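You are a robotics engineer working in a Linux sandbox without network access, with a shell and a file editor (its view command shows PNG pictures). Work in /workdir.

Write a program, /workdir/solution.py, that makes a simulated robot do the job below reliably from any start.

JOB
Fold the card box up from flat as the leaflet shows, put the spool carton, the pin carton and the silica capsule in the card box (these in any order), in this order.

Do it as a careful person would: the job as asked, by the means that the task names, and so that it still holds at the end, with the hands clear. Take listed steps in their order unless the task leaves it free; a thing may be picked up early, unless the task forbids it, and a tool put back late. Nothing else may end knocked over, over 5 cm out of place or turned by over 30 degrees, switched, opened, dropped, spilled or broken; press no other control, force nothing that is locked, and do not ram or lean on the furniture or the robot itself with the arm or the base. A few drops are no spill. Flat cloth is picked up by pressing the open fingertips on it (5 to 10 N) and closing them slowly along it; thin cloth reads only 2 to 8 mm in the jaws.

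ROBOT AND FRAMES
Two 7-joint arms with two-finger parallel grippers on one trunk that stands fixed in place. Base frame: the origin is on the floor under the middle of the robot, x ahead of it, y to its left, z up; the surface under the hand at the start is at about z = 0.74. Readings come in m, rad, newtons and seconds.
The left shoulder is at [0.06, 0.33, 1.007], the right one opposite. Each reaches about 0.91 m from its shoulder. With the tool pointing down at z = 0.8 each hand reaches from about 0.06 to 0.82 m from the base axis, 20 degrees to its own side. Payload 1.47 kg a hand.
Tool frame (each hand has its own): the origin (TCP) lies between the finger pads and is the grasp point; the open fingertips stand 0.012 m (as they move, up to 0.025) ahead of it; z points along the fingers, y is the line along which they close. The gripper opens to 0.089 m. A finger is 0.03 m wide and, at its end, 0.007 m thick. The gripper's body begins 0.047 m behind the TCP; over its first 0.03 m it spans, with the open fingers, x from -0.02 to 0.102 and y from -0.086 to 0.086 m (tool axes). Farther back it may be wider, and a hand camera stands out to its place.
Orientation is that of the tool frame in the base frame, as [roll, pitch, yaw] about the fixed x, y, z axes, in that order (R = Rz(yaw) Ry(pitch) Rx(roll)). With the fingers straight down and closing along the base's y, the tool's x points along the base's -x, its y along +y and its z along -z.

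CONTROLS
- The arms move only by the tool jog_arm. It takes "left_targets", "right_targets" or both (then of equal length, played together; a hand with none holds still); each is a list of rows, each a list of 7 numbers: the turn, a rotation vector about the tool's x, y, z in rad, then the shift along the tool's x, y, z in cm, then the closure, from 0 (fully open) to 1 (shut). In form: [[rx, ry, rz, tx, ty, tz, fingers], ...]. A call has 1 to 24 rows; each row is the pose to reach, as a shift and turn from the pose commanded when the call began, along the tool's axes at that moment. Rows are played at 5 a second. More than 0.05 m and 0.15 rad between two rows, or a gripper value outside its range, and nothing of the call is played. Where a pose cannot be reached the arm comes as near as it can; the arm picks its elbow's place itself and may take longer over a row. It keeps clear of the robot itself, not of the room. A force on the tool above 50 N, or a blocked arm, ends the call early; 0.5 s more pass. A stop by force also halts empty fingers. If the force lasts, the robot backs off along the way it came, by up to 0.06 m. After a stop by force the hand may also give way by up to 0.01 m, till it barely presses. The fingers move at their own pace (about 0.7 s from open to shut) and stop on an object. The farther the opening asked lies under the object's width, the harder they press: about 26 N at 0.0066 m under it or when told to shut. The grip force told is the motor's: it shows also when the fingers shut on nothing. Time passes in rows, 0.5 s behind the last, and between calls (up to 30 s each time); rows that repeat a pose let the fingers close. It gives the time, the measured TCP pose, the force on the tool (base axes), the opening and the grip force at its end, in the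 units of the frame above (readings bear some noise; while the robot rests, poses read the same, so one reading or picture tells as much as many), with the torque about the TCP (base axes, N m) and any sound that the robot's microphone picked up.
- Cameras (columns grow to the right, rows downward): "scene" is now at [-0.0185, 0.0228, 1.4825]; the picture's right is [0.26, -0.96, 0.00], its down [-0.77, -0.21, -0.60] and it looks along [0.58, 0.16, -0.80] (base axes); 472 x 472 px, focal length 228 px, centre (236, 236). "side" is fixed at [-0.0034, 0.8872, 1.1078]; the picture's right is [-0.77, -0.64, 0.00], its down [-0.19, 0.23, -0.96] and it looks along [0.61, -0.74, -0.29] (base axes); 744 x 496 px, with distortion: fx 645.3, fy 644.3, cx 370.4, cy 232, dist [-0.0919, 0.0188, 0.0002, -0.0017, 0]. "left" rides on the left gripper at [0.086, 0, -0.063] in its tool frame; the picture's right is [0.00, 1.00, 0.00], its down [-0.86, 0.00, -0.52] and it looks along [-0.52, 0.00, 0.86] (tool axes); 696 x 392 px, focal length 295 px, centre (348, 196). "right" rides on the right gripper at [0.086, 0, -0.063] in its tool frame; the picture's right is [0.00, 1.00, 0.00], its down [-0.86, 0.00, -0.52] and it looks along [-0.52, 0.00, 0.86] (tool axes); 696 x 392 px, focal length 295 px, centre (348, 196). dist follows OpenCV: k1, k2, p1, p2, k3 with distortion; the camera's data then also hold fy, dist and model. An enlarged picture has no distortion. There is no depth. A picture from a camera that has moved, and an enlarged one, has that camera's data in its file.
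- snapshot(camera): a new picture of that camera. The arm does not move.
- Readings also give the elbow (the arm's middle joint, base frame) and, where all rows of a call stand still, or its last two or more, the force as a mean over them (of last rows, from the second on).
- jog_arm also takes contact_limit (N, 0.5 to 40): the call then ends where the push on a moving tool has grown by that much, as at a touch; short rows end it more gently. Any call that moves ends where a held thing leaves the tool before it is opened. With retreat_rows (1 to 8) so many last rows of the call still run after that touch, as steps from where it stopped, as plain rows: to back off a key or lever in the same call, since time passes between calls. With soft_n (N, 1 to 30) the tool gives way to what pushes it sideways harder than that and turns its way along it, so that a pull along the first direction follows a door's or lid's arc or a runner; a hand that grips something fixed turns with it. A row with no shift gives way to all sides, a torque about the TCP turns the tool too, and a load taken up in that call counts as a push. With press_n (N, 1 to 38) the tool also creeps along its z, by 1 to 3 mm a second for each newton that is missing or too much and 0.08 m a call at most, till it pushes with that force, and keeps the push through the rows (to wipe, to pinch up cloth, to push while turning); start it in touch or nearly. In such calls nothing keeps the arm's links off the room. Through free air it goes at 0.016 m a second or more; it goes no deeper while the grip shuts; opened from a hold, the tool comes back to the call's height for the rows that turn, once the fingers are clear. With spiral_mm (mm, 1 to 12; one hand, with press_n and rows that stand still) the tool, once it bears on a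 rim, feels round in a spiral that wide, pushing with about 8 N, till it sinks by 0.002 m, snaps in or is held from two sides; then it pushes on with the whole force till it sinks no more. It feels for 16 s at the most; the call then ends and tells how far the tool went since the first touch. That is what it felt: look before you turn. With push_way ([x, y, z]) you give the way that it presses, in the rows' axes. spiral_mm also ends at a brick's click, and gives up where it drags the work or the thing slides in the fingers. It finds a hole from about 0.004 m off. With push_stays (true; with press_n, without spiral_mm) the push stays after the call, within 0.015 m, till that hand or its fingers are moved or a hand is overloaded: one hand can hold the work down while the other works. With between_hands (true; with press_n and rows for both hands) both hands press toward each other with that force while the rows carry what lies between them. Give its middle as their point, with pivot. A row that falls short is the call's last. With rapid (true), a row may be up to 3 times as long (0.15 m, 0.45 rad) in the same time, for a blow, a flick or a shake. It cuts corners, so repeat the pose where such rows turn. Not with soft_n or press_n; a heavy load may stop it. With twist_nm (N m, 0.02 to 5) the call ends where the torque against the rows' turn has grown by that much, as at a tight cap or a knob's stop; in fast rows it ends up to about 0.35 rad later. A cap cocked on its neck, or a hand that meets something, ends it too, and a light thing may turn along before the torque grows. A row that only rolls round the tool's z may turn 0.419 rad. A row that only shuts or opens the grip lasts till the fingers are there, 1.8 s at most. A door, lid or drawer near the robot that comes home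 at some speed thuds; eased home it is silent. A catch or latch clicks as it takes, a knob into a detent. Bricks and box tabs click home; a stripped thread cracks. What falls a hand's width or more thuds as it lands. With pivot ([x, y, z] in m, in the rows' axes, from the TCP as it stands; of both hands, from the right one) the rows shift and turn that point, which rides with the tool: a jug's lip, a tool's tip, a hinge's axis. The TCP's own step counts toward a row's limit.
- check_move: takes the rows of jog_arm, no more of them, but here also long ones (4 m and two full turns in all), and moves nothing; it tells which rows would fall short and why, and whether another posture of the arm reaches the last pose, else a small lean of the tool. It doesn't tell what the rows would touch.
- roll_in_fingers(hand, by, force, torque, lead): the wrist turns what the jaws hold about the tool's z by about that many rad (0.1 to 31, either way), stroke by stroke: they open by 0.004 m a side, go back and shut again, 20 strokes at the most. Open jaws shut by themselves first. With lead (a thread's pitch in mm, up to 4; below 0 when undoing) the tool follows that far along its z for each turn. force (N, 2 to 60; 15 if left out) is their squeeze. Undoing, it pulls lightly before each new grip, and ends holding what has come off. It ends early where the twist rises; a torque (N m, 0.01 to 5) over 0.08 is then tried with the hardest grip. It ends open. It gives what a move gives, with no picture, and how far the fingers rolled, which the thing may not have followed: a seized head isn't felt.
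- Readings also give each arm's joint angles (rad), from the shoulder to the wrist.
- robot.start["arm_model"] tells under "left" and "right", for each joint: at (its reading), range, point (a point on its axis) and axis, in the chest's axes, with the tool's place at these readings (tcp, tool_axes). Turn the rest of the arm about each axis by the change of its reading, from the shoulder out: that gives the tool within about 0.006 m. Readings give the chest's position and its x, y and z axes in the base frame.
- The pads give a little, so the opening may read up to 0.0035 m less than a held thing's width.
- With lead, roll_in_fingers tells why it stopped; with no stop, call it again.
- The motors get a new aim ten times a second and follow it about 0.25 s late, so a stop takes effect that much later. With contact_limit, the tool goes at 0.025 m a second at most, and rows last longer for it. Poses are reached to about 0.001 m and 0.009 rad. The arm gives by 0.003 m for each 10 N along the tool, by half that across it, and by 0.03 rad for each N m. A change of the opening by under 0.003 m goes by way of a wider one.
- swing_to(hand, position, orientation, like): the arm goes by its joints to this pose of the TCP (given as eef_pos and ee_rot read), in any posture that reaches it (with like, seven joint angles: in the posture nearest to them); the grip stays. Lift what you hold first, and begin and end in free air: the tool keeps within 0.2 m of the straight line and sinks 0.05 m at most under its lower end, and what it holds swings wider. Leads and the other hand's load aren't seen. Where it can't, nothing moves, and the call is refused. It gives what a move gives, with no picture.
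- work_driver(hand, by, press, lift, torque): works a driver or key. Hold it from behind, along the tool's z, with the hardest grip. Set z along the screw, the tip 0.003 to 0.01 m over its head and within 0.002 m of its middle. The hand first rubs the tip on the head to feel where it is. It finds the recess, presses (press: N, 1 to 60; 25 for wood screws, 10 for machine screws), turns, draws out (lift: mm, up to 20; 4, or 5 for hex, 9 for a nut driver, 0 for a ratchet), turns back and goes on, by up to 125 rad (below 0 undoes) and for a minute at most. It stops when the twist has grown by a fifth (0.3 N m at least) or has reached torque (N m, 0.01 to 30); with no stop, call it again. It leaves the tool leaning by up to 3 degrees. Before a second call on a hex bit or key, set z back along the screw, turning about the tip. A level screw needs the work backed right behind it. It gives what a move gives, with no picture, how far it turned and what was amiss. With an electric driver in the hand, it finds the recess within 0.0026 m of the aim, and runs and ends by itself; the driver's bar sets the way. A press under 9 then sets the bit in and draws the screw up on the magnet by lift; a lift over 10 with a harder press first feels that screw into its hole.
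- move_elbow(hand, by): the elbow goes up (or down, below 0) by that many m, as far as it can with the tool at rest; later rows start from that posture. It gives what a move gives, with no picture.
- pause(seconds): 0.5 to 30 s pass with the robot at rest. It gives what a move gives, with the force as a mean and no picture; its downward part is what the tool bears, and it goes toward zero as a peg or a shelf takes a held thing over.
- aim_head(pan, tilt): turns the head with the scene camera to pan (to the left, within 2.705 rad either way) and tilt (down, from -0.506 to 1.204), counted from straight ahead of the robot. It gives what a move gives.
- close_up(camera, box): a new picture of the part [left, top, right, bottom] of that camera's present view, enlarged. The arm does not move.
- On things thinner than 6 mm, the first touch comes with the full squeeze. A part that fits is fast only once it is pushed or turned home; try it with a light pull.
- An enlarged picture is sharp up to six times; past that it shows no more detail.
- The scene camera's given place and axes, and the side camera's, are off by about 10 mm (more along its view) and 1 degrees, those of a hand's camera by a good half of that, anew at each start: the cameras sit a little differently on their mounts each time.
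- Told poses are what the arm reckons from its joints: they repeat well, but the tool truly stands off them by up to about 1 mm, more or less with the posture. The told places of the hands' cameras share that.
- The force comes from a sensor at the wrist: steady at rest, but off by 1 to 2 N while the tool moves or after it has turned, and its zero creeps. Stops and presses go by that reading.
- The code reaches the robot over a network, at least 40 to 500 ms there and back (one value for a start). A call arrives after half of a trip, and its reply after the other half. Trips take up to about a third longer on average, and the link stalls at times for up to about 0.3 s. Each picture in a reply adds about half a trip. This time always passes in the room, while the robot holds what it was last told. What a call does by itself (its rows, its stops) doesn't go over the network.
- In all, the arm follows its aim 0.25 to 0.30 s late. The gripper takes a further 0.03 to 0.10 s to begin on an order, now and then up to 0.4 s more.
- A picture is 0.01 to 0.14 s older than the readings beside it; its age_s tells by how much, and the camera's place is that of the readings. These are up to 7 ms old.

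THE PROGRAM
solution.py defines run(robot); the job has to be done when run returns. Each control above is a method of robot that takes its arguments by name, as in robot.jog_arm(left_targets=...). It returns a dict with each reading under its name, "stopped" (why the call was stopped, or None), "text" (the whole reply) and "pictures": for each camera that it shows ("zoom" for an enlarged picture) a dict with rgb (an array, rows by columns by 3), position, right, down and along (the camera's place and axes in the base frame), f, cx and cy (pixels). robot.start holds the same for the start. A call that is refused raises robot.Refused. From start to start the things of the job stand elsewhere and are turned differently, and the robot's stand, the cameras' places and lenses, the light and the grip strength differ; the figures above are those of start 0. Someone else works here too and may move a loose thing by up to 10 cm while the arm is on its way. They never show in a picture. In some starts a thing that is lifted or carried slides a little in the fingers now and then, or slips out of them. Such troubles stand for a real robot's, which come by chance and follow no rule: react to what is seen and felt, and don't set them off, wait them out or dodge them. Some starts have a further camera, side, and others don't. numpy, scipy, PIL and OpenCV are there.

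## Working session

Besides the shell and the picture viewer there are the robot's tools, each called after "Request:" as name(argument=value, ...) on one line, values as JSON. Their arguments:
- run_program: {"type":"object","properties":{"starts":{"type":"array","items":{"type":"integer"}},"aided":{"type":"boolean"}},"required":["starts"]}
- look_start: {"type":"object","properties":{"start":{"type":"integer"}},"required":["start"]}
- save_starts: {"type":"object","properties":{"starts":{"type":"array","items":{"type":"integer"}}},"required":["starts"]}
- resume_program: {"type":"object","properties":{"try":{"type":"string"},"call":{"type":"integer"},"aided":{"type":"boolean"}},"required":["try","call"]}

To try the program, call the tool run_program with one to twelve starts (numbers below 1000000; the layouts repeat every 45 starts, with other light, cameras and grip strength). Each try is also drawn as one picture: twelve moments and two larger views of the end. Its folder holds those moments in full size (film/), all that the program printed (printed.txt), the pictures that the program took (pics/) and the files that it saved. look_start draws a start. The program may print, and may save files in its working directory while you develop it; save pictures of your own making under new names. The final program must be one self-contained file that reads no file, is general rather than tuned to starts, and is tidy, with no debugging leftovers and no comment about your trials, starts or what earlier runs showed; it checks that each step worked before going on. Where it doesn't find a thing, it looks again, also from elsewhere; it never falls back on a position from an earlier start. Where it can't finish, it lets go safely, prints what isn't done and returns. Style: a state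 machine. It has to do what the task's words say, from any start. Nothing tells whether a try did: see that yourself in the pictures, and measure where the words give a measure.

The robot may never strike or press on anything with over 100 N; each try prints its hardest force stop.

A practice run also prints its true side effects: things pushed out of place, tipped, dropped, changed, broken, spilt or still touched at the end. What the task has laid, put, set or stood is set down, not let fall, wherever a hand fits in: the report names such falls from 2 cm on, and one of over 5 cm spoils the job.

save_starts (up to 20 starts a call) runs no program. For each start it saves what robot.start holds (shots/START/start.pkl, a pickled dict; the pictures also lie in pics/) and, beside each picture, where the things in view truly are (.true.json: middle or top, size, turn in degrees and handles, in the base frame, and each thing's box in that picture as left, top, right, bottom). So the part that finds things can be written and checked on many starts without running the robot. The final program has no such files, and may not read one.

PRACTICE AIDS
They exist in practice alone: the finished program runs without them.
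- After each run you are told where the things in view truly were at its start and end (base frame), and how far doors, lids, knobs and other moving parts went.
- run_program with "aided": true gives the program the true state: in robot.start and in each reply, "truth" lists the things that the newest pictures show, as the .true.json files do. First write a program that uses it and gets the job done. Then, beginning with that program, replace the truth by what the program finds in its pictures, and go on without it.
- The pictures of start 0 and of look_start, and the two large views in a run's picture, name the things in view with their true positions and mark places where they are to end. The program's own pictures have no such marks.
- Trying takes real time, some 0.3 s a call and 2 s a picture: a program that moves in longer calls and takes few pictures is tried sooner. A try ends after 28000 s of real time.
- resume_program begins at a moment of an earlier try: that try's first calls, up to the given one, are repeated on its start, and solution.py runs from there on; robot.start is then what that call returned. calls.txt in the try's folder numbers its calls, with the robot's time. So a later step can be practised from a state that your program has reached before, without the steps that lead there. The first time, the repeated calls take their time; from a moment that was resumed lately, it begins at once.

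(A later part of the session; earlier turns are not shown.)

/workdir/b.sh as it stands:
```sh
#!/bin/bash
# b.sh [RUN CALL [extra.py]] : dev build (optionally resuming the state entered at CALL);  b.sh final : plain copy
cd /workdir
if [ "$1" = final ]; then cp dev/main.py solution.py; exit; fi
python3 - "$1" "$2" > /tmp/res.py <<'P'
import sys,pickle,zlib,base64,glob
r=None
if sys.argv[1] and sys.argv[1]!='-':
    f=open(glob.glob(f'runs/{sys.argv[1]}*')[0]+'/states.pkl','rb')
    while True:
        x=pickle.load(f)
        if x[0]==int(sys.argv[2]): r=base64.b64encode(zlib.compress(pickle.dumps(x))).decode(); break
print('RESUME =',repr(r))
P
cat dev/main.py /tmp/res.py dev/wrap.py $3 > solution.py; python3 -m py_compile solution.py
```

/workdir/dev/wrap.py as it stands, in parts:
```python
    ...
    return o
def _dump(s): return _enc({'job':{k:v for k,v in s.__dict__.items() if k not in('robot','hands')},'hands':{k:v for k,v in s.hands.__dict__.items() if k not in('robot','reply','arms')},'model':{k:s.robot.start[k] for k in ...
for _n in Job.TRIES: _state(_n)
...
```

```bash
cd /workdir && tail -8 runs/038_start17/log.txt | cut -c1-200; cat runs/038_start17/printed.txt | tail -5; echo ---; sed -n '/STATE roll_end/,/STATE pack/p' runs/037_start17/log.txt | head -40 | cut -c1-210
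```

```text
                                   ~~~~~~~~^^
  File "solution.py", line 1535, in g
    _pk.dump((_N[0],n,_dump(s)),_K); _K.flush()
    ~~~~~~~~^^^^^^^^^^^^^^^^^^^^^^^
AttributeError: Can't get local object 'run.<locals>.<lambda>'

END 328 590.7 real 1
  [328] end (0.423,0.080,0.6) err(0.7,-0.4,0.1) Wf=88/88 Wb=88/0 Elf=88/90 Elb=91/90 Ol=89/90 Tl=89/91 Il=90/88 Erf=85/90 Erb=96/90 Or=89/90 Tr=90/91 Ir=90/88
---
[270] t=479 STATE roll_end clicks 0
  [273] obs [0.0, 0.0] 0.4s (0.422,0.079,0.5) err(0.6,-1.2,0.0) Wf=88/88 Wb=88/88 Elf=88/86 Elb=90/90 Ol=47/48 Erf=89/88 Erb=96/90 Or=49/48
   ![277] jog_arm ['stopped in row 21 (right hand): the held thing left the tool; the commanded pose is now the measured one']
   ![278] jog_arm ['heard: click, click']
  [286] obs [0.0, 0.0] 0.3s (0.423,0.080,0.5) err(0.5,-0.1,0.2) Wf=88/88 Wb=88/88 Elf=88/86 Elb=90/90 Ol=48/47 Erf=86/90 Erb=96/90 Or=88/90 Tr=89/82 Ir=90/98
  [294] obs [0.0, 0.0] 0.3s (0.423,0.079,0.4) err(0.6,-0.1,0.2) Wf=88/88 Wb=88/88 Elf=88/86 Elb=90/90 Ol=47/47 Erf=85/90 Erb=96/90 Or=89/90 Tr=89/91 Ir=90/88
[294] t=524 STATE roll_end clicks 0
  [301] obs [0.0, 0.0] 0.2s (0.423,0.079,0.4) err(0.5,-0.3,0.1) Wf=87/88 Wb=88/88 Elf=88/86 Elb=91/90 Ol=48/47 Erf=85/90 Erb=96/90 Or=89/90 Tr=89/91 Ir=90/88
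  [306] obs [0.0, 0.0] 0.4s (0.423,0.079,0.2) err(0.9,-0.3,-0.1) Wf=88/88 Wb=88/88 Elf=88/86 Elb=91/90 Ol=48/47 Erf=85/90 Erb=96/90 Or=88/90 Tr=90/91 Ir=90/88
   ![313] jog_arm ['heard: click, click']
  [319] obs [0.0, 0.0] 0.3s (0.423,0.080,0.7) err(0.8,-0.9,0.1) Wf=89/88 Wb=88/88 Elf=88/90 Elb=91/90 Ol=89/90 Tl=89/80 Il=90/99 Erf=85/90 Erb=96/90 Or=89/90 Tr=90/91 Ir=90/88
  [327] obs [0.0, 0.0] 0.6s (0.423,0.080,0.6) err(0.7,-0.4,0.1) Wf=88/88 Wb=88/88 Elf=88/90 Elb=91/90 Ol=89/90 Tl=89/91 Il=90/88 Erf=85/90 Erb=96/90 Or=89/90 Tr=90/91 Ir=90/88
[327] t=589 STATE roll_end clicks 0
[327] t=589 STATE pack clicks 0
```

```bash
cd /workdir && sed -i "s/if k not in('robot','hands')}/if k not in('robot','hands','survey')}/" dev/wrap.py && ./b.sh 037_start17 327 dev/x_roll.py
```

```text
(no output)
```

Request:
resume_program(try="037_start17", call=327, aided=true)

```text
start 17: the program ran to its end; ended at 1112 s after 341 calls; force stops 0; side effects: none; picture: runs/039_start17/film.png
truly, at the start (base frame, m): card box middle [0.528, 0.085, 0.741], turned 118.0 degrees; spool carton middle [0.504, 0.339, 0.756], turned 17.0 degrees; card box inside top [0.524, 0.083, 0.743], turned 118.0 degrees; pin carton middle [0.418, -0.368, 0.756], turned -28.0 degrees; silica capsule middle [0.471, -0.257, 0.757], turned 26.0 degrees; card box left back ear middle [0.507, -0.08, 0.741], turned to 0.0 degrees (shut 90.0, open 0.0); card box right outer wall middle [0.461, 0.208, 0.741], turned to 0.0 degrees (shut 90.0, open 0.0); card box right back ear middle [0.378, 0.158, 0.741], turned to 0.0 degrees (shut 90.0, open 0.0); card box right wall top middle [0.444, 0.239, 0.741], turned to 0.0 degrees (shut 90.0, open 0.0); card box right inner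 wall middle [0.428, 0.269, 0.741], turned to 0.0 degrees (shut 90.0, open 0.0); card box back wall middle [0.441, 0.038, 0.741], turned to 0.0 degrees (shut 90.0, open 0.0); card box right front ear middle [0.549, 0.25, 0.741], turned to 0.0 degrees (shut 90.0, open 0.0); card box left wall top middle [0.611, -0.069, 0.741], turned to 0.0 degrees (shut 90.0, open 0.0); card box left outer wall middle [0.595, -0.038, 0.741], turned to 0.0 degrees (shut 90.0, open 0.0); card box left inner wall middle [0.628, -0.099, 0.741], turned to 0.0 degrees (shut 90.0, open 0.0); card box front wall middle [0.614, 0.132, 0.741], turned to 0.0 degrees (shut 90.0, open 0.0)
truly, at the end (base frame, m): card box middle [0.419, 0.038, 0.741], turned -90.0 degrees; spool carton middle [0.42, 0.088, 0.759], turned 91.0 degrees; card box inside top [0.423, 0.038, 0.743], turned -90.0 degrees; pin carton middle [0.422, 0.021, 0.759], turned 90.0 degrees; silica capsule middle [0.515, -0.239, 0.757], turned 16.0 degrees; card box left wall top middle [0.419, 0.143, 0.804], turned to 91.0 degrees (shut 90.0, open 0.0); card box back wall middle [0.487, 0.038, 0.773], turned to 87.6 degrees (shut 90.0, open 0.0); card box front wall middle [0.352, 0.038, 0.773], turned to 88.0 degrees (shut 90.0, open 0.0); card box left inner wall middle [0.419, 0.139, 0.773], turned to 88.4 degrees (shut 90.0, open 0.0); card box left outer wall middle [0.419, 0.146, 0.773], turned to 89.5 degrees (shut 90.0, open 0.0); card box left back ear middle [0.457, 0.143, 0.773], turned to 89.6 degrees (shut 90.0, open 0.0); card box right wall top middle [0.419, -0.067, 0.804], turned to 90.8 degrees (shut 90.0, open 0.0); card box right inner wall middle [0.419, -0.064, 0.773], turned to 88.5 degrees (shut 90.0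, open 0.0); card box right outer wall middle [0.419, -0.071, 0.773], turned to 89.5 degrees (shut 90.0, open 0.0); card box right back ear middle [0.457, -0.067, 0.773], turned to 89.6 degrees (shut 90.0, open 0.0); stop post middle [0.456, 0.645, 0.786], turned -90.0 degrees
truly, parts that move: card box left back ear turns from 90 (shut) to 0 (open) degrees: 0 at the start, 0 to 89.6 on the way, 89.6 at the end; card box right outer wall turns from 90 (shut) to 0 (open) degrees: 0 at the start, 0 to 89.5 on the way, 89.5 at the end; card box right back ear turns from 90 (shut) to 0 (open) degrees: 0 at the start, 0 to 89.6 on the way, 89.6 at the end; card box right wall top turns from 90 (shut) to 0 (open) degrees: 0 at the start, 0 to 90.9 on the way, 90.8 at the end; card box right inner wall turns from 90 (shut) to 0 (open) degrees: 0 at the start, 0 to 88.5 on the way, 88.5 at the end; card box back wall turns from 90 (shut) to 0 (open) degrees: 0 at the start, 0 to 87.7 on the way, 87.6 at the end; card box right front ear turns from 90 (shut) to 0 (open) degrees: 0 at the start, 0 to 89.6 on the way, 89.6 at the end; card box left wall top turns from 90 (shut) to 0 (open) degrees: 0 at the start, 0 to 91.1 on the way, 91 at the end
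```

```bash
cd /workdir && grep ROLL runs/039_start17/log.txt; ls runs | tail -5
```

```text
PRINT ROLL 0.015 5 0 0.0025 truelead 15 [-48.   0.  19.] 0 [-48.   1.  19.] 0 box [0. 0. 0.] [ 0.  -0.1  0.2]
PRINT ROLL 0.01 5 0 0.0025 truelead 10 [-48.   1.  19.] 0 [-15.   1.  19.] 90 box [0. 0. 0.] [0.4 1.  1.1]
PRINT ROLL 0.01 10 0 0.0025 truelead 10 [-48.   1.  19.] 90 [-32.   0.  19.] 180 box [ 0. -0.  0.] [0.1 0.1 0.1]
PRINT ROLL 0.013 10 0 0.0025 truelead 13 [-48.   1.  19.] 180 [-28.   2.  19.] 90 box [ 0. -3.  0.] [0.  0.  0.1]
PRINT ROLL 0.013 15 0 0.0025 truelead 13 [-49.   1.  19.] 90 [-21.   2.  19.] 0 box [ -3. -23.   0.] [-0.7 -2.3  4.4]
PRINT ROLL 0.005 10 0 0.0025 truelead 5 [-48.   1.  19.] 0 [-14.   2.  19.] 90 box [1. 7. 0.] [0.1 2.7 5.4]
PRINT ROLL 0.013 10 0 0.005 truelead 13 [-47.   2.  19.] 90 [-15.   2.  19.] 180 box [0. 0. 0.] [0.1 0.7 0.1]
PRINT ROLL 0.01 8 20 0.0025 truelead 10 [-48.   3.  19.] 180 [-13.   2.  19.] 90 box [0. 0. 0.] [-0.2  0.5 -0.2]
PRINT ROLL 0.005 8 20 0.0025 truelead 5 [-48.   2.  19.] 90 [-50.   2.  19.] 90 box [1. 1. 0.] [-0.2  0.  -0.1]
PRINT ROLL 0.01 8 -20 0.0025 truelead 9 [-50.   2.  19.] 90 [-36.   2.  19.] 0 box [0. 0. 0.] [ 0.1  0.  -0.3]
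PRINT ROLL 0.015 10 0 0.0025 truelead 14 [-48.   2.  19.] 0 [-28.   2.  19.] 90 box [ 0. -2.  0.] [-0.1  0.   0. ]
PRINT ROLL 0.008 15 0 0.0025 truelead 7 [-48.   2.  19.] 90 [-17.   3.  19.] 180 box [ -2. -23.   0.] [ 0.  -0.6  0. ]
037_start17
037_start3029
037_start34
038_start17
039_start17
```

```bash
cd /workdir && sed -n 1,520p dev/main.py
```

```text
"""Folds the card box up from flat and puts the two cartons and the capsule into it.

The flat blank is slid over the table's front edge so that a finger gets under a long
wall. Lengths are in metres and angles in degrees. In the box's own frame u runs along
its length to the robot's left, v away from the robot and z up from the table.
"""
import re
from collections import Counter
from itertools import product

import cv2
import numpy as np
from scipy.optimize import least_squares
from scipy.spatial.transform import Rotation

TABLE_Z = 0.74
AHEAD, LEFT, UP = np.eye(3)
SIDE = {"left": 1, "right": -1}
OTHER = {"left": "right", "right": "left"}
FRONT, BACK = -1, 1

OPEN = 0.0888                       # widest opening of a gripper
FINGER = 0.015                      # half the width of a finger
REACH = 0.68                        # how far from its shoulder a hand can point straight down with ease
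CLEAR = 0.17                        # height from which a hand may swing over the work

CARD = 0.0032                       # thickness of the card
WALL, WALL_EDGE = 0.0666, 0.1298    # creases and edges of the blank, from its middle
EAR, EAR_TIP = 0.1049, 0.1678
OUTER, TOP, INNER, INNER_EDGE = 0.1083, 0.1713, 0.1781, 0.2403
RIM = TOP - OUTER + CARD            # height of the folded box

CAPSULE = "silica capsule"
ITEMS = {                           # length, width, height; tint; place along u in the box
    "spool carton": {"size": (0.108, 0.032, 0.032), "tint": (-0.37, 0.64), "place": 0.047},
    "pin carton": {"size": (0.080, 0.032, 0.032), "tint": (-0.55, -0.33), "place": -0.047},
    CAPSULE: {"size": (0.040, 0.040, 0.034), "tint": (0.63, -0.82), "place": 0.0},
}
CAP_HEIGHT, WHITE = 0.010, (0.167, 0.125)   # the capsule bears its tint on the cap; the rest is white
GRASPS = ((0.028, 0.008), (0.014, 0.008), (0.012, 0.014))   # opening beyond an item's width; height over its middle


class Setback(Exception):
    """A step did not go as planned."""


# ---------------------------------------------------------------- geometry

def cos(angle):
    return np.cos(np.radians(angle))


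def sin(angle):
    return np.sin(np.radians(angle))


def unit(vector):
    return np.asarray(vector, float) / np.linalg.norm(vector)


def level(angle):
    """The level direction with this bearing."""
    return AHEAD * cos(angle) + LEFT * sin(angle)


COMPASS = np.array([level(angle) for angle in range(0, 360, 10)])


def bearing(vector):
    return np.degrees(np.arctan2(vector[1], vector[0]))


def wrap(angle, period=360):
    return (angle + period / 2) % period - period / 2


def span(start, end, step):
    return np.linspace(start, end, 2 + int(abs(end - start) / step))


def rotation(axis, angle):
    return Rotation.from_rotvec(unit(axis) * np.radians(angle)).as_matrix()


def tool_axes(fingers, camera):
    """Tool orientation with the fingers along one direction and the camera toward another."""
    z = unit(fingers)
    x = unit(camera - z * (camera @ z))
    return np.column_stack([x, np.cross(z, x), z])


def beyond(local, half_length, half_width):
    """How far points lie outside a rectangle round their origin; below 0 within it."""
    past = np.abs(local[..., :2]) - [half_length, half_width]
    return np.linalg.norm(np.maximum(past, 0), axis=-1) + np.minimum(past.max(axis=-1), 0)


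class Pose:
    """Place and axes of a tool, with the opening of its fingers."""

    def __init__(self, place, axes, width):
        self.place, self.axes, self.width = np.asarray(place, float), axes, width

    @classmethod
    def of_tips(cls, point, axes, width=0.0, corner=0):
        """The pose with the fingertips' middle (or their corner on the +x or -x side) at a point."""
        ahead = np.sqrt(0.055 ** 2 - (width / 2 - 0.0089) ** 2) - 0.030
        return cls(point - axes @ [corner * FINGER, 0, ahead], axes, width)

    def shifted(self, by):
        return Pose(self.place + by, self.axes, self.width)

    def raised(self, by):
        return self.shifted(UP * by)

    def opened(self, width):
        return Pose(self.place, self.axes, width)

    def turned(self, pivot, axis, angle):
        turn = rotation(axis, angle)
        return Pose(pivot + turn @ (self.place - pivot), turn @ self.axes, self.width)

    def fingers(self):
        """The corners of a block round each finger."""
        sections = ((0.028, -0.002, 0.012), (0.0, -0.002, 0.02), (-0.035, -0.012, 0.035))
        return [np.array([self.place + self.axes @ [x, side * (self.width / 2 + y), z]
                          for z, *ys in sections for y in ys for x in (-0.018, 0.018)]) for side in (-1, 1)]

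    def clearance(self, points):
        """How far the nearest of these points is from the fingers, the gap between them and the gripper's body."""
        x, y, z = ((points - self.place) @ self.axes).T
        thickness = np.interp(z, [-0.047, -0.01, 0.016, 0.024], [0.035, 0.016, 0.013, 0.007])
        fingers = np.max([abs(x) - FINGER, abs(y) - self.width / 2 - thickness, z - 0.025], axis=0)
        body = np.max([abs(x - 0.045) - 0.065, abs(y) - 0.086, z + 0.047], axis=0)
        return min(fingers.min(), body.min())

    def turn_to(self, other):
        return Rotation.from_matrix(self.axes.T @ other.axes).as_rotvec()

    def toward(self, other, part):
        return Pose(self.place + (other.place - self.place) * part,
                    self.axes @ Rotation.from_rotvec(self.turn_to(other) * part).as_matrix(),
                    self.width + (other.width - self.width) * part)


# ---------------------------------------------------------------- the box and the items

class Panel:
    """A flat piece of the blank, hinged to its parent by a crease."""

    def __init__(self, corners, parent=None, outward=None, crease=0.0):
        self.parent, self.outward, self.crease = parent, outward, crease
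        corners = np.column_stack([corners, np.zeros(len(corners))])
        faces = np.array([-UP, UP])[:, None] * CARD / 2
        self.solid = (corners + faces).reshape(-1, 3)
        points, tangents = [], []
        for start, end in zip(corners, np.roll(corners, -1, axis=0)):
            count = max(1, round(np.linalg.norm(end - start) / 0.008))
            points += [start + (end - start) * (i + 0.5) / count for i in range(count)]
            tangents += [unit(end - start) * 0.001] * count
        points = np.array(points)
        # For each point of the edge: lower face, upper face, a step along the edge, the panel's middle.
        self.edge = np.stack([*(points + faces), points + faces[0] + tangents,
                              np.broadcast_to(corners.mean(0), points.shape)], axis=1)


def make_panels():
    def strip(start, end, half):
        return np.array([(start, -half), (end, -half), (end, half), (start, half)])

    panels = {"floor": Panel(strip(-OUTER, OUTER, WALL))}
    ear = np.array([(EAR, 0.070), (0.164, 0.070), (EAR_TIP, 0.074), (EAR_TIP, 0.1125),
                    (0.1435, 0.125), (EAR, 0.128)])
    for wall in (FRONT, BACK):
        panels["wall", wall] = Panel(strip(WALL, WALL_EDGE, EAR)[:, ::-1] * wall, "floor", (0, wall, 0), WALL)
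    for end in SIDE.values():
        out = (end, 0, 0)
        for wall in (FRONT, BACK):
            panels["ear", end, wall] = Panel(ear * [end, wall], ("wall", wall), out, EAR)
        panels["outer", end] = Panel(strip(OUTER, TOP, 0.0682) * end, "floor", out, OUTER)
        panels["top", end] = Panel(strip(TOP, INNER, 0.064) * end, ("outer", end), out, TOP)
        panels["inner", end] = Panel(strip(INNER, INNER_EDGE, 0.0613) * end, ("top", end), out, INNER)
    return panels


def end_creases(end):
    return [(name, end) for name in ("outer", "top", "inner")]


PANELS = make_panels()
CREASES = [name for name, panel in PANELS.items() if panel.parent]


class Box:
    """Where the box lies ("x", "y", "yaw") and how far each crease is folded."""

    def __init__(self, values):
        self.values = {**dict.fromkeys(CREASES, 0.0), **values}
        self.centre = np.array([self["x"], self["y"], TABLE_Z])
        self.u, self.v = level(self["yaw"] + 90), level(self["yaw"])
        self.axes = np.column_stack([self.u, self.v, UP])

    def __getitem__(self, name):
        return self.values[name]

    def but(self, changes):
        return Box({**self.values, **changes})

    def toward(self, other, part):
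        return self.but({key: self[key] + (other[key] - self[key]) * part for key in ("x", "y", "yaw")})

    def facing_robot(self):
        """The same box, named so that its front wall is the one nearer to the robot."""
        if abs(wrap(self["yaw"])) <= 90:
            return self.but({"yaw": wrap(self["yaw"])})
        swapped = {(name[0], *(-sign for sign in name[1:])): self[name] for name in CREASES}
        return self.but({**swapped, "yaw": wrap(self["yaw"], 180)})

    def pose(self):
        return Pose(self.centre, self.axes, 0)

    def point(self, u, v, z):
        return self.centre + self.axes @ [u, v, z]

    def local(self, points):
        return (points - self.centre) @ self.axes

    def folded(self, part):
        """The "solid" or the "edge" points of every panel, in the base frame."""
        frames = {"floor": (self.axes, self.point(0, 0, CARD / 2))}
        for name in CREASES:
            panel, angle = PANELS[name], self[name]
            out = np.array(panel.outward)
            lift = np.outer(UP, out) - np.outer(out, UP)
            fold = np.eye(3) + sin(angle) * lift + (1 - cos(angle)) * lift @ lift
            axes, origin = frames[panel.parent]
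            frames[name] = (axes @ fold, origin + axes @ (out - fold @ out) * panel.crease)
        return [getattr(PANELS[name], part) @ axes.T + origin for name, (axes, origin) in frames.items()]


class Item:
    """A thing to pack: its middle and its axes, which run along its length, across it and to its top."""

    def __init__(self, name, middle, axes):
        self.name, self.middle, self.axes = name, middle, axes
        self.length, self.width, self.height = ITEMS[name]["size"]

    def shifted(self, by):
        return Item(self.name, self.middle + by, self.axes)

    def carried(self, start, end):
        """The item after what holds it has gone from one pose to another."""
        turn = end.axes @ start.axes.T
        return Item(self.name, end.place + turn @ (self.middle - start.place), turn @ self.axes)

    def solid(self):
        """Points on its edges."""
        if self.name == CAPSULE:
            plan = COMPASS * self.width / 2
        else:
            plan = np.array([(x * self.length, y * self.width, 0) for x in span(-0.5, 0.5, 0.15) for y in (-0.5, 0.5)])
        return self.middle + np.concatenate([plan + UP * self.height / 2, plan - UP * self.height / 2]) @ self.axes.T

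    def coloured(self):
        """Points on the part by whose colour it is found: of the capsule the cap, or the base if that faces up."""
        if self.name != CAPSULE:
            return self.solid()
        top, base = np.split(self.solid(), 2)
        if self.axes[2, 2] < -0.999:
            return base - 0.0015 * COMPASS @ self.axes.T
        return np.concatenate([top, top - CAP_HEIGHT * self.axes[:, 2]])

    def foot(self):
        """The point under its middle that is level with its lowest corner."""
        return np.array([*self.middle[:2], self.solid()[:, 2].min()])

    def lies_flat(self):
        return abs(self.axes[2, 2]) > 0.999

    def slope(self):
        return 0.0 if self.name == CAPSULE else np.degrees(np.arcsin(min(1, abs(self.axes[2, 0]))))

    def across(self):
        """The directions, not too steep, along which the fingers can close on it."""
        sides = [LEFT * cos(angle + off) + UP * sin(angle + off) for angle in range(0, 360, 90) for off in (0, -15, 15)]
        ways = (COMPASS if self.name == CAPSULE else np.array(sides)) @ self.axes.T
        return ways[np.abs(ways[:, 2]) < 0.75]

    def distance(self, points):
        """Level distance of points from it."""
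        return beyond((points - self.middle) @ rotation(UP, bearing(self.axes[:, 0])), self.length / 2, self.width / 2)


# ---------------------------------------------------------------- pictures

def sample(image, pixels):
    """The image's values at these (column, row) places; 0 outside it."""
    grid = (pixels.reshape(len(pixels), -1, 2) - 0.5).astype(np.float32)
    return cv2.remap(image.astype(np.float32), grid, None, cv2.INTER_LINEAR).reshape(pixels.shape[:-1])


def disc(radius):
    return cv2.getStructuringElement(cv2.MORPH_ELLIPSE, (2 * max(1, round(radius)) + 1,) * 2)


class Camera:
    """What has been learnt about a camera: how it is off its told place, and how the table looks in it."""

    def __init__(self, turn, shift):
        self.spread = np.repeat([turn, shift], 3)
        self.error = np.zeros(6)
        self.table_colour = self.table_light = None


class View:
    """A picture, with its pixels sorted by their tint: log red and log blue over green, less the table's.

    The black fingers take on the tint of what is near them, so they count as neither card nor table.
    """

    def __init__(self, camera, picture, fingers):
        self.camera = camera
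        self.place = np.array(picture["position"], float)
        self.axes = np.column_stack([picture["right"], picture["down"], picture["along"]])
        self.focal, self.centre = picture["f"], np.array([picture["cx"], picture["cy"]])
        logs = np.log(cv2.GaussianBlur(np.asarray(picture["rgb"], np.float32), (0, 0), 0.8) + 4)
        light, colour = logs.mean(axis=2), logs[..., ::2] - logs[..., 1:2]
        if camera.table_colour is None:
            lit = light > np.median(light) - 0.6
            greenest = np.argsort(colour[lit].sum(axis=1))[:lit.sum() // 14]
            camera.table_colour = np.median(colour[lit][greenest], axis=0)
            camera.table_light = np.median(light[lit][greenest])
        near = np.linalg.norm(colour - camera.table_colour, axis=2) < 0.04
        if near.mean() > 0.04:
            camera.table_colour = np.median(colour[near], axis=0)
        self.light, self.tint = light - camera.table_light, colour - camera.table_colour
        warmth = self.tint[..., 0] - self.tint[..., 1]
        free = self.silhouette(fingers) == 0
        self.card = np.clip(warmth / 0.46, 0, 1) * (warmth < 0.95) * free
        self.table = (np.linalg.norm(self.tint, axis=2) < 0.09) & free
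        if self.table.any():
            self.table &= self.light > np.median(self.light[self.table]) - 0.8

    def true_frame(self):
        error = self.camera.error
        return self.place + self.axes @ error[3:], self.axes @ Rotation.from_rotvec(error[:3]).as_matrix()

    def project(self, points):
        place, axes = self.true_frame()
        local = (points - place) @ axes
        return self.centre + self.focal * local[..., :2] / np.maximum(local[..., 2:], 0.01)

    def ground(self, pixels, height=0.0):
        """Where the rays through these pixels meet a level plane over the table."""
        place, axes = self.true_frame()
        rays = np.column_stack([(pixels - self.centre) / self.focal, np.ones(len(pixels))]) @ axes.T
        return place + rays * ((TABLE_Z + height - place[2]) / np.minimum(rays[:, 2:], -0.01))

    def scale(self, point):
        """Pixels per metre at a point."""
        return self.focal / np.linalg.norm(point - self.place)

    def silhouette(self, solids):
        mask = np.zeros(self.light.shape, np.uint8)
        pixels = np.round((self.project(np.concatenate(solids)) - 0.5) * 16).astype(np.int32)
        for corners in np.split(pixels, np.cumsum([len(solid) for solid in solids])[:-1]):
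            cv2.fillConvexPoly(mask, cv2.convexHull(corners), 1, shift=4)
        return mask


def search_box(box, views, creases):
    """Moves the box, and folds these creases, to where it covers most card and least else."""
    gains = [(np.where(view.card > 0.5, 1, np.where(view.table, -1, -0.1))
              / view.scale(box.centre) ** 2).astype(np.float32) for view in views]
    expected = box

    def merit(trial):
        solids = trial.folded("solid")
        cover = sum(gain[view.silhouette(solids) > 0].sum() for view, gain in zip(views, gains))
        return cover - 3e-6 * sum(abs(trial[name] - expected[name]) for name in creases)

    for size in (4, 2, 1):
        steps = {"x": 0.004 * size, "y": 0.004 * size, "yaw": 1.5 * size}
        for _ in range(40):
            best = max([box] + [box.but({key: box[key] + sign * step})
                                for key, step in steps.items() for sign in (-1, 1)], key=merit)
            if best is box:
                break
            box = best
        for name in creases:
            box = max([box] + [box.but({name: angle}) for angle in range(-48, 110, 8)], key=merit)
    return box


def match_outline(box, view, reach):
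    """Pairs points of the box's outline with the card's border in a view.

    Gives their indices among the edge points, their outward normals and the border's pixels.
    """
    pixels = view.project(np.concatenate(box.folded("edge")))
    normals = (pixels[:, 2] - pixels[:, 0])[:, ::-1] * [1, -1]
    normals /= np.linalg.norm(normals, axis=1, keepdims=True) + 1e-9
    out = np.einsum("nfi,ni->nf", pixels[:, :2] - pixels[:, 3:], normals)
    sign = np.sign(out.sum(axis=1, keepdims=True))
    normals, faces = normals * sign, np.argmax(out * sign, axis=1)
    rows = np.arange(len(faces))
    start = pixels[rows, faces]
    size = int(reach * view.scale(box.centre)) + 5
    profile = sample(view.card, start[:, None] + normals[:, None] * np.arange(-size, size + 1)[:, None]) - 0.5
    last = np.clip(np.argmax(np.cumsum(profile, axis=1), axis=1), 2, 2 * size - 3)
    inside, outside = profile[rows, last], profile[rows, last + 1]
    border = start + normals * (last - size + inside / np.maximum(inside - outside, 1e-6))[:, None]
    good = ((inside > 0) & (outside <= 0) & (profile[rows, last - 2] - profile[rows, last + 3] > 0.5)
            & (sample(view.silhouette(box.folded("solid")), start + 2.5 * normals) < 0.1)
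            & np.all((border > 5) & (border < np.array(view.card.shape[::-1]) - 5), axis=1))
    return (rows[good], faces[good]), normals[good], border[good]


def fit_box(box, views, spreads, cameras=()):
    """Fits the box's outline to the views; also corrects the places of the cameras named."""
    spreads = {"x": 0.02, "y": 0.02, "yaw": 5.0, **spreads}
    start = np.concatenate([[box[key] for key in spreads], *(np.zeros(6) for _ in cameras)])
    spread = np.concatenate([list(spreads.values()), *(camera.spread for camera in cameras)])

    def apply(steps):
        values = start + steps * spread
        for camera, error in zip(cameras, values[len(spreads):].reshape(-1, 6)):
            camera.error = error
        return box.but(dict(zip(spreads, values)))

    def misses(steps):
        edges = np.concatenate(apply(steps).folded("edge"))
        gaps = np.concatenate([np.sum((view.project(edges[index]) - border) * normals, axis=1)
                               for view, (index, normals, border) in zip(views, matches)])
        return np.concatenate([np.sign(gaps) * soft * np.sqrt(np.log1p((gaps / soft) ** 2)), 2 * steps])

    steps = np.zeros(len(start))
    for reach in (0.03, 0.015) * bool(cameras) + (0.012, 0.006, 0.003):
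        matches = [match_outline(apply(steps), view, reach) for view in views]
        soft = reach * 400
        steps = least_squares(misses, steps, max_nfev=10).x
    return apply(steps)


def misfit(box, view):
    """The area in which a view gainsays the box: table where card should be, or its card elsewhere."""
    scale = view.scale(box.centre)
    drawn = view.silhouette(box.folded("solid"))
    card = cv2.morphologyEx((view.card > 0.5).astype(np.uint8), cv2.MORPH_OPEN, disc(0.002 * scale))
    labels = cv2.connectedComponents(card)[1]
    own = np.isin(labels, labels[(drawn & card) > 0])
    margin = disc(0.005 * scale)
    wrong = (own & (cv2.dilate(drawn, margin) == 0)) | (view.table & (cv2.erode(drawn, margin) > 0))
    return wrong.sum() / scale ** 2


def card_area(box, view):
    """The area in which a view shows card where the box should be."""
    return np.sum((view.card > 0.5) & (view.silhouette(box.folded("solid")) > 0)) / view.scale(box.centre) ** 2


def find_blank(view):
    """The flat blank in a view of the table, or None."""
    count, labels, stats, _ = cv2.connectedComponentsWithStats(
        cv2.morphologyEx((view.card > 0.5).astype(np.uint8), cv2.MORPH_OPEN, disc(1)))
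    if count < 2:
        return None
    pixels = np.argwhere(labels == 1 + np.argmax(stats[1:, cv2.CC_STAT_AREA]))[:, ::-1] + 0.5
    points = view.ground(pixels)[:, :2]
    x, y = points.mean(axis=0)
    across = np.linalg.eigh(np.cov(points.T))[1][:, 0]
    box = search_box(Box({"x": x, "y": y, "yaw": wrap(bearing(across), 180)}), [view], [])
    covered = view.card[view.silhouette(box.folded("solid")) > 0]
    return box if covered.size and covered.mean() > 0.6 else None


def tinted(name, view):
    """The pixels of an item's tint. Card in deep shade is nearly orange, so for the capsule dark ones need more."""
    tint = np.array(ITEMS[name]["tint"])
    along = view.tint @ tint / (tint @ tint)
    across = np.linalg.norm(view.tint - along[..., None] * tint, axis=2)
    least = np.maximum(0.48, 0.43 - 0.2 * view.light) if name == CAPSULE else 0.3
    return (along > least) & (across < 0.12 + 0.2 * along)


def white(view):
    """The pixels of white faces that are lit from above."""
    return (np.linalg.norm(view.tint - WHITE, axis=2) < 0.08) & (view.light > cv2.dilate(view.light, disc(20)) - 0.3)


def patches(name, view, height=0.0, upturned=False):
    """The whole patches of an item's colour, largest first: (its middle if it lay flat, the patch's extents)."""
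    mask = (white(view) if upturned else tinted(name, view)).astype(np.uint8)
    contours = cv2.findContours(cv2.morphologyEx(mask, cv2.MORPH_CLOSE, disc(3)), cv2.RETR_EXTERNAL,
                                cv2.CHAIN_APPROX_SIMPLE)[0]
    found = []
    for hull in sorted(map(cv2.convexHull, contours), key=cv2.contourArea, reverse=True):
        pixels = hull[:, 0] + 0.5
        middle = view.ground(pixels, height + ITEMS[name]["size"][2] / 2).mean(axis=0)
        whole = np.all((pixels > 1) & (pixels < np.array(mask.shape[::-1]) - 1))
        if whole and 2.5e-4 < cv2.contourArea(hull) / view.scale(middle) ** 2 < 0.03 and np.hypot(*middle[:2]) < 1.1:
            found.append((middle, (pixels @ COMPASS[:, :2].T).max(axis=0)))
    return found[:10]


def fit_item(item, sights, flat=True):
    """Moves an item till it has these extents in these views. Gives it with the mean miss."""
    freedoms = np.eye(6)[[0, 1, 5] if flat else slice(None)]

    def moved(steps):
        shift, turn = np.split(steps @ freedoms, 2)
        return Item(item.name, item.middle + 0.02 * shift, Rotation.from_rotvec(0.4 * turn).as_matrix() @ item.axes)

    def misses(steps):
        points = moved(steps).coloured()
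        return np.concatenate([((view.project(points) @ COMPASS[:, :2].T).max(axis=0) - extents)
                               / view.scale(item.middle) for view, extents in sights])

    fit = least_squares(misses, np.zeros(len(freedoms)), loss="soft_l1", f_scale=0.001, max_nfev=30)
    return moved(fit.x), np.sqrt(np.mean(fit.fun ** 2))
```

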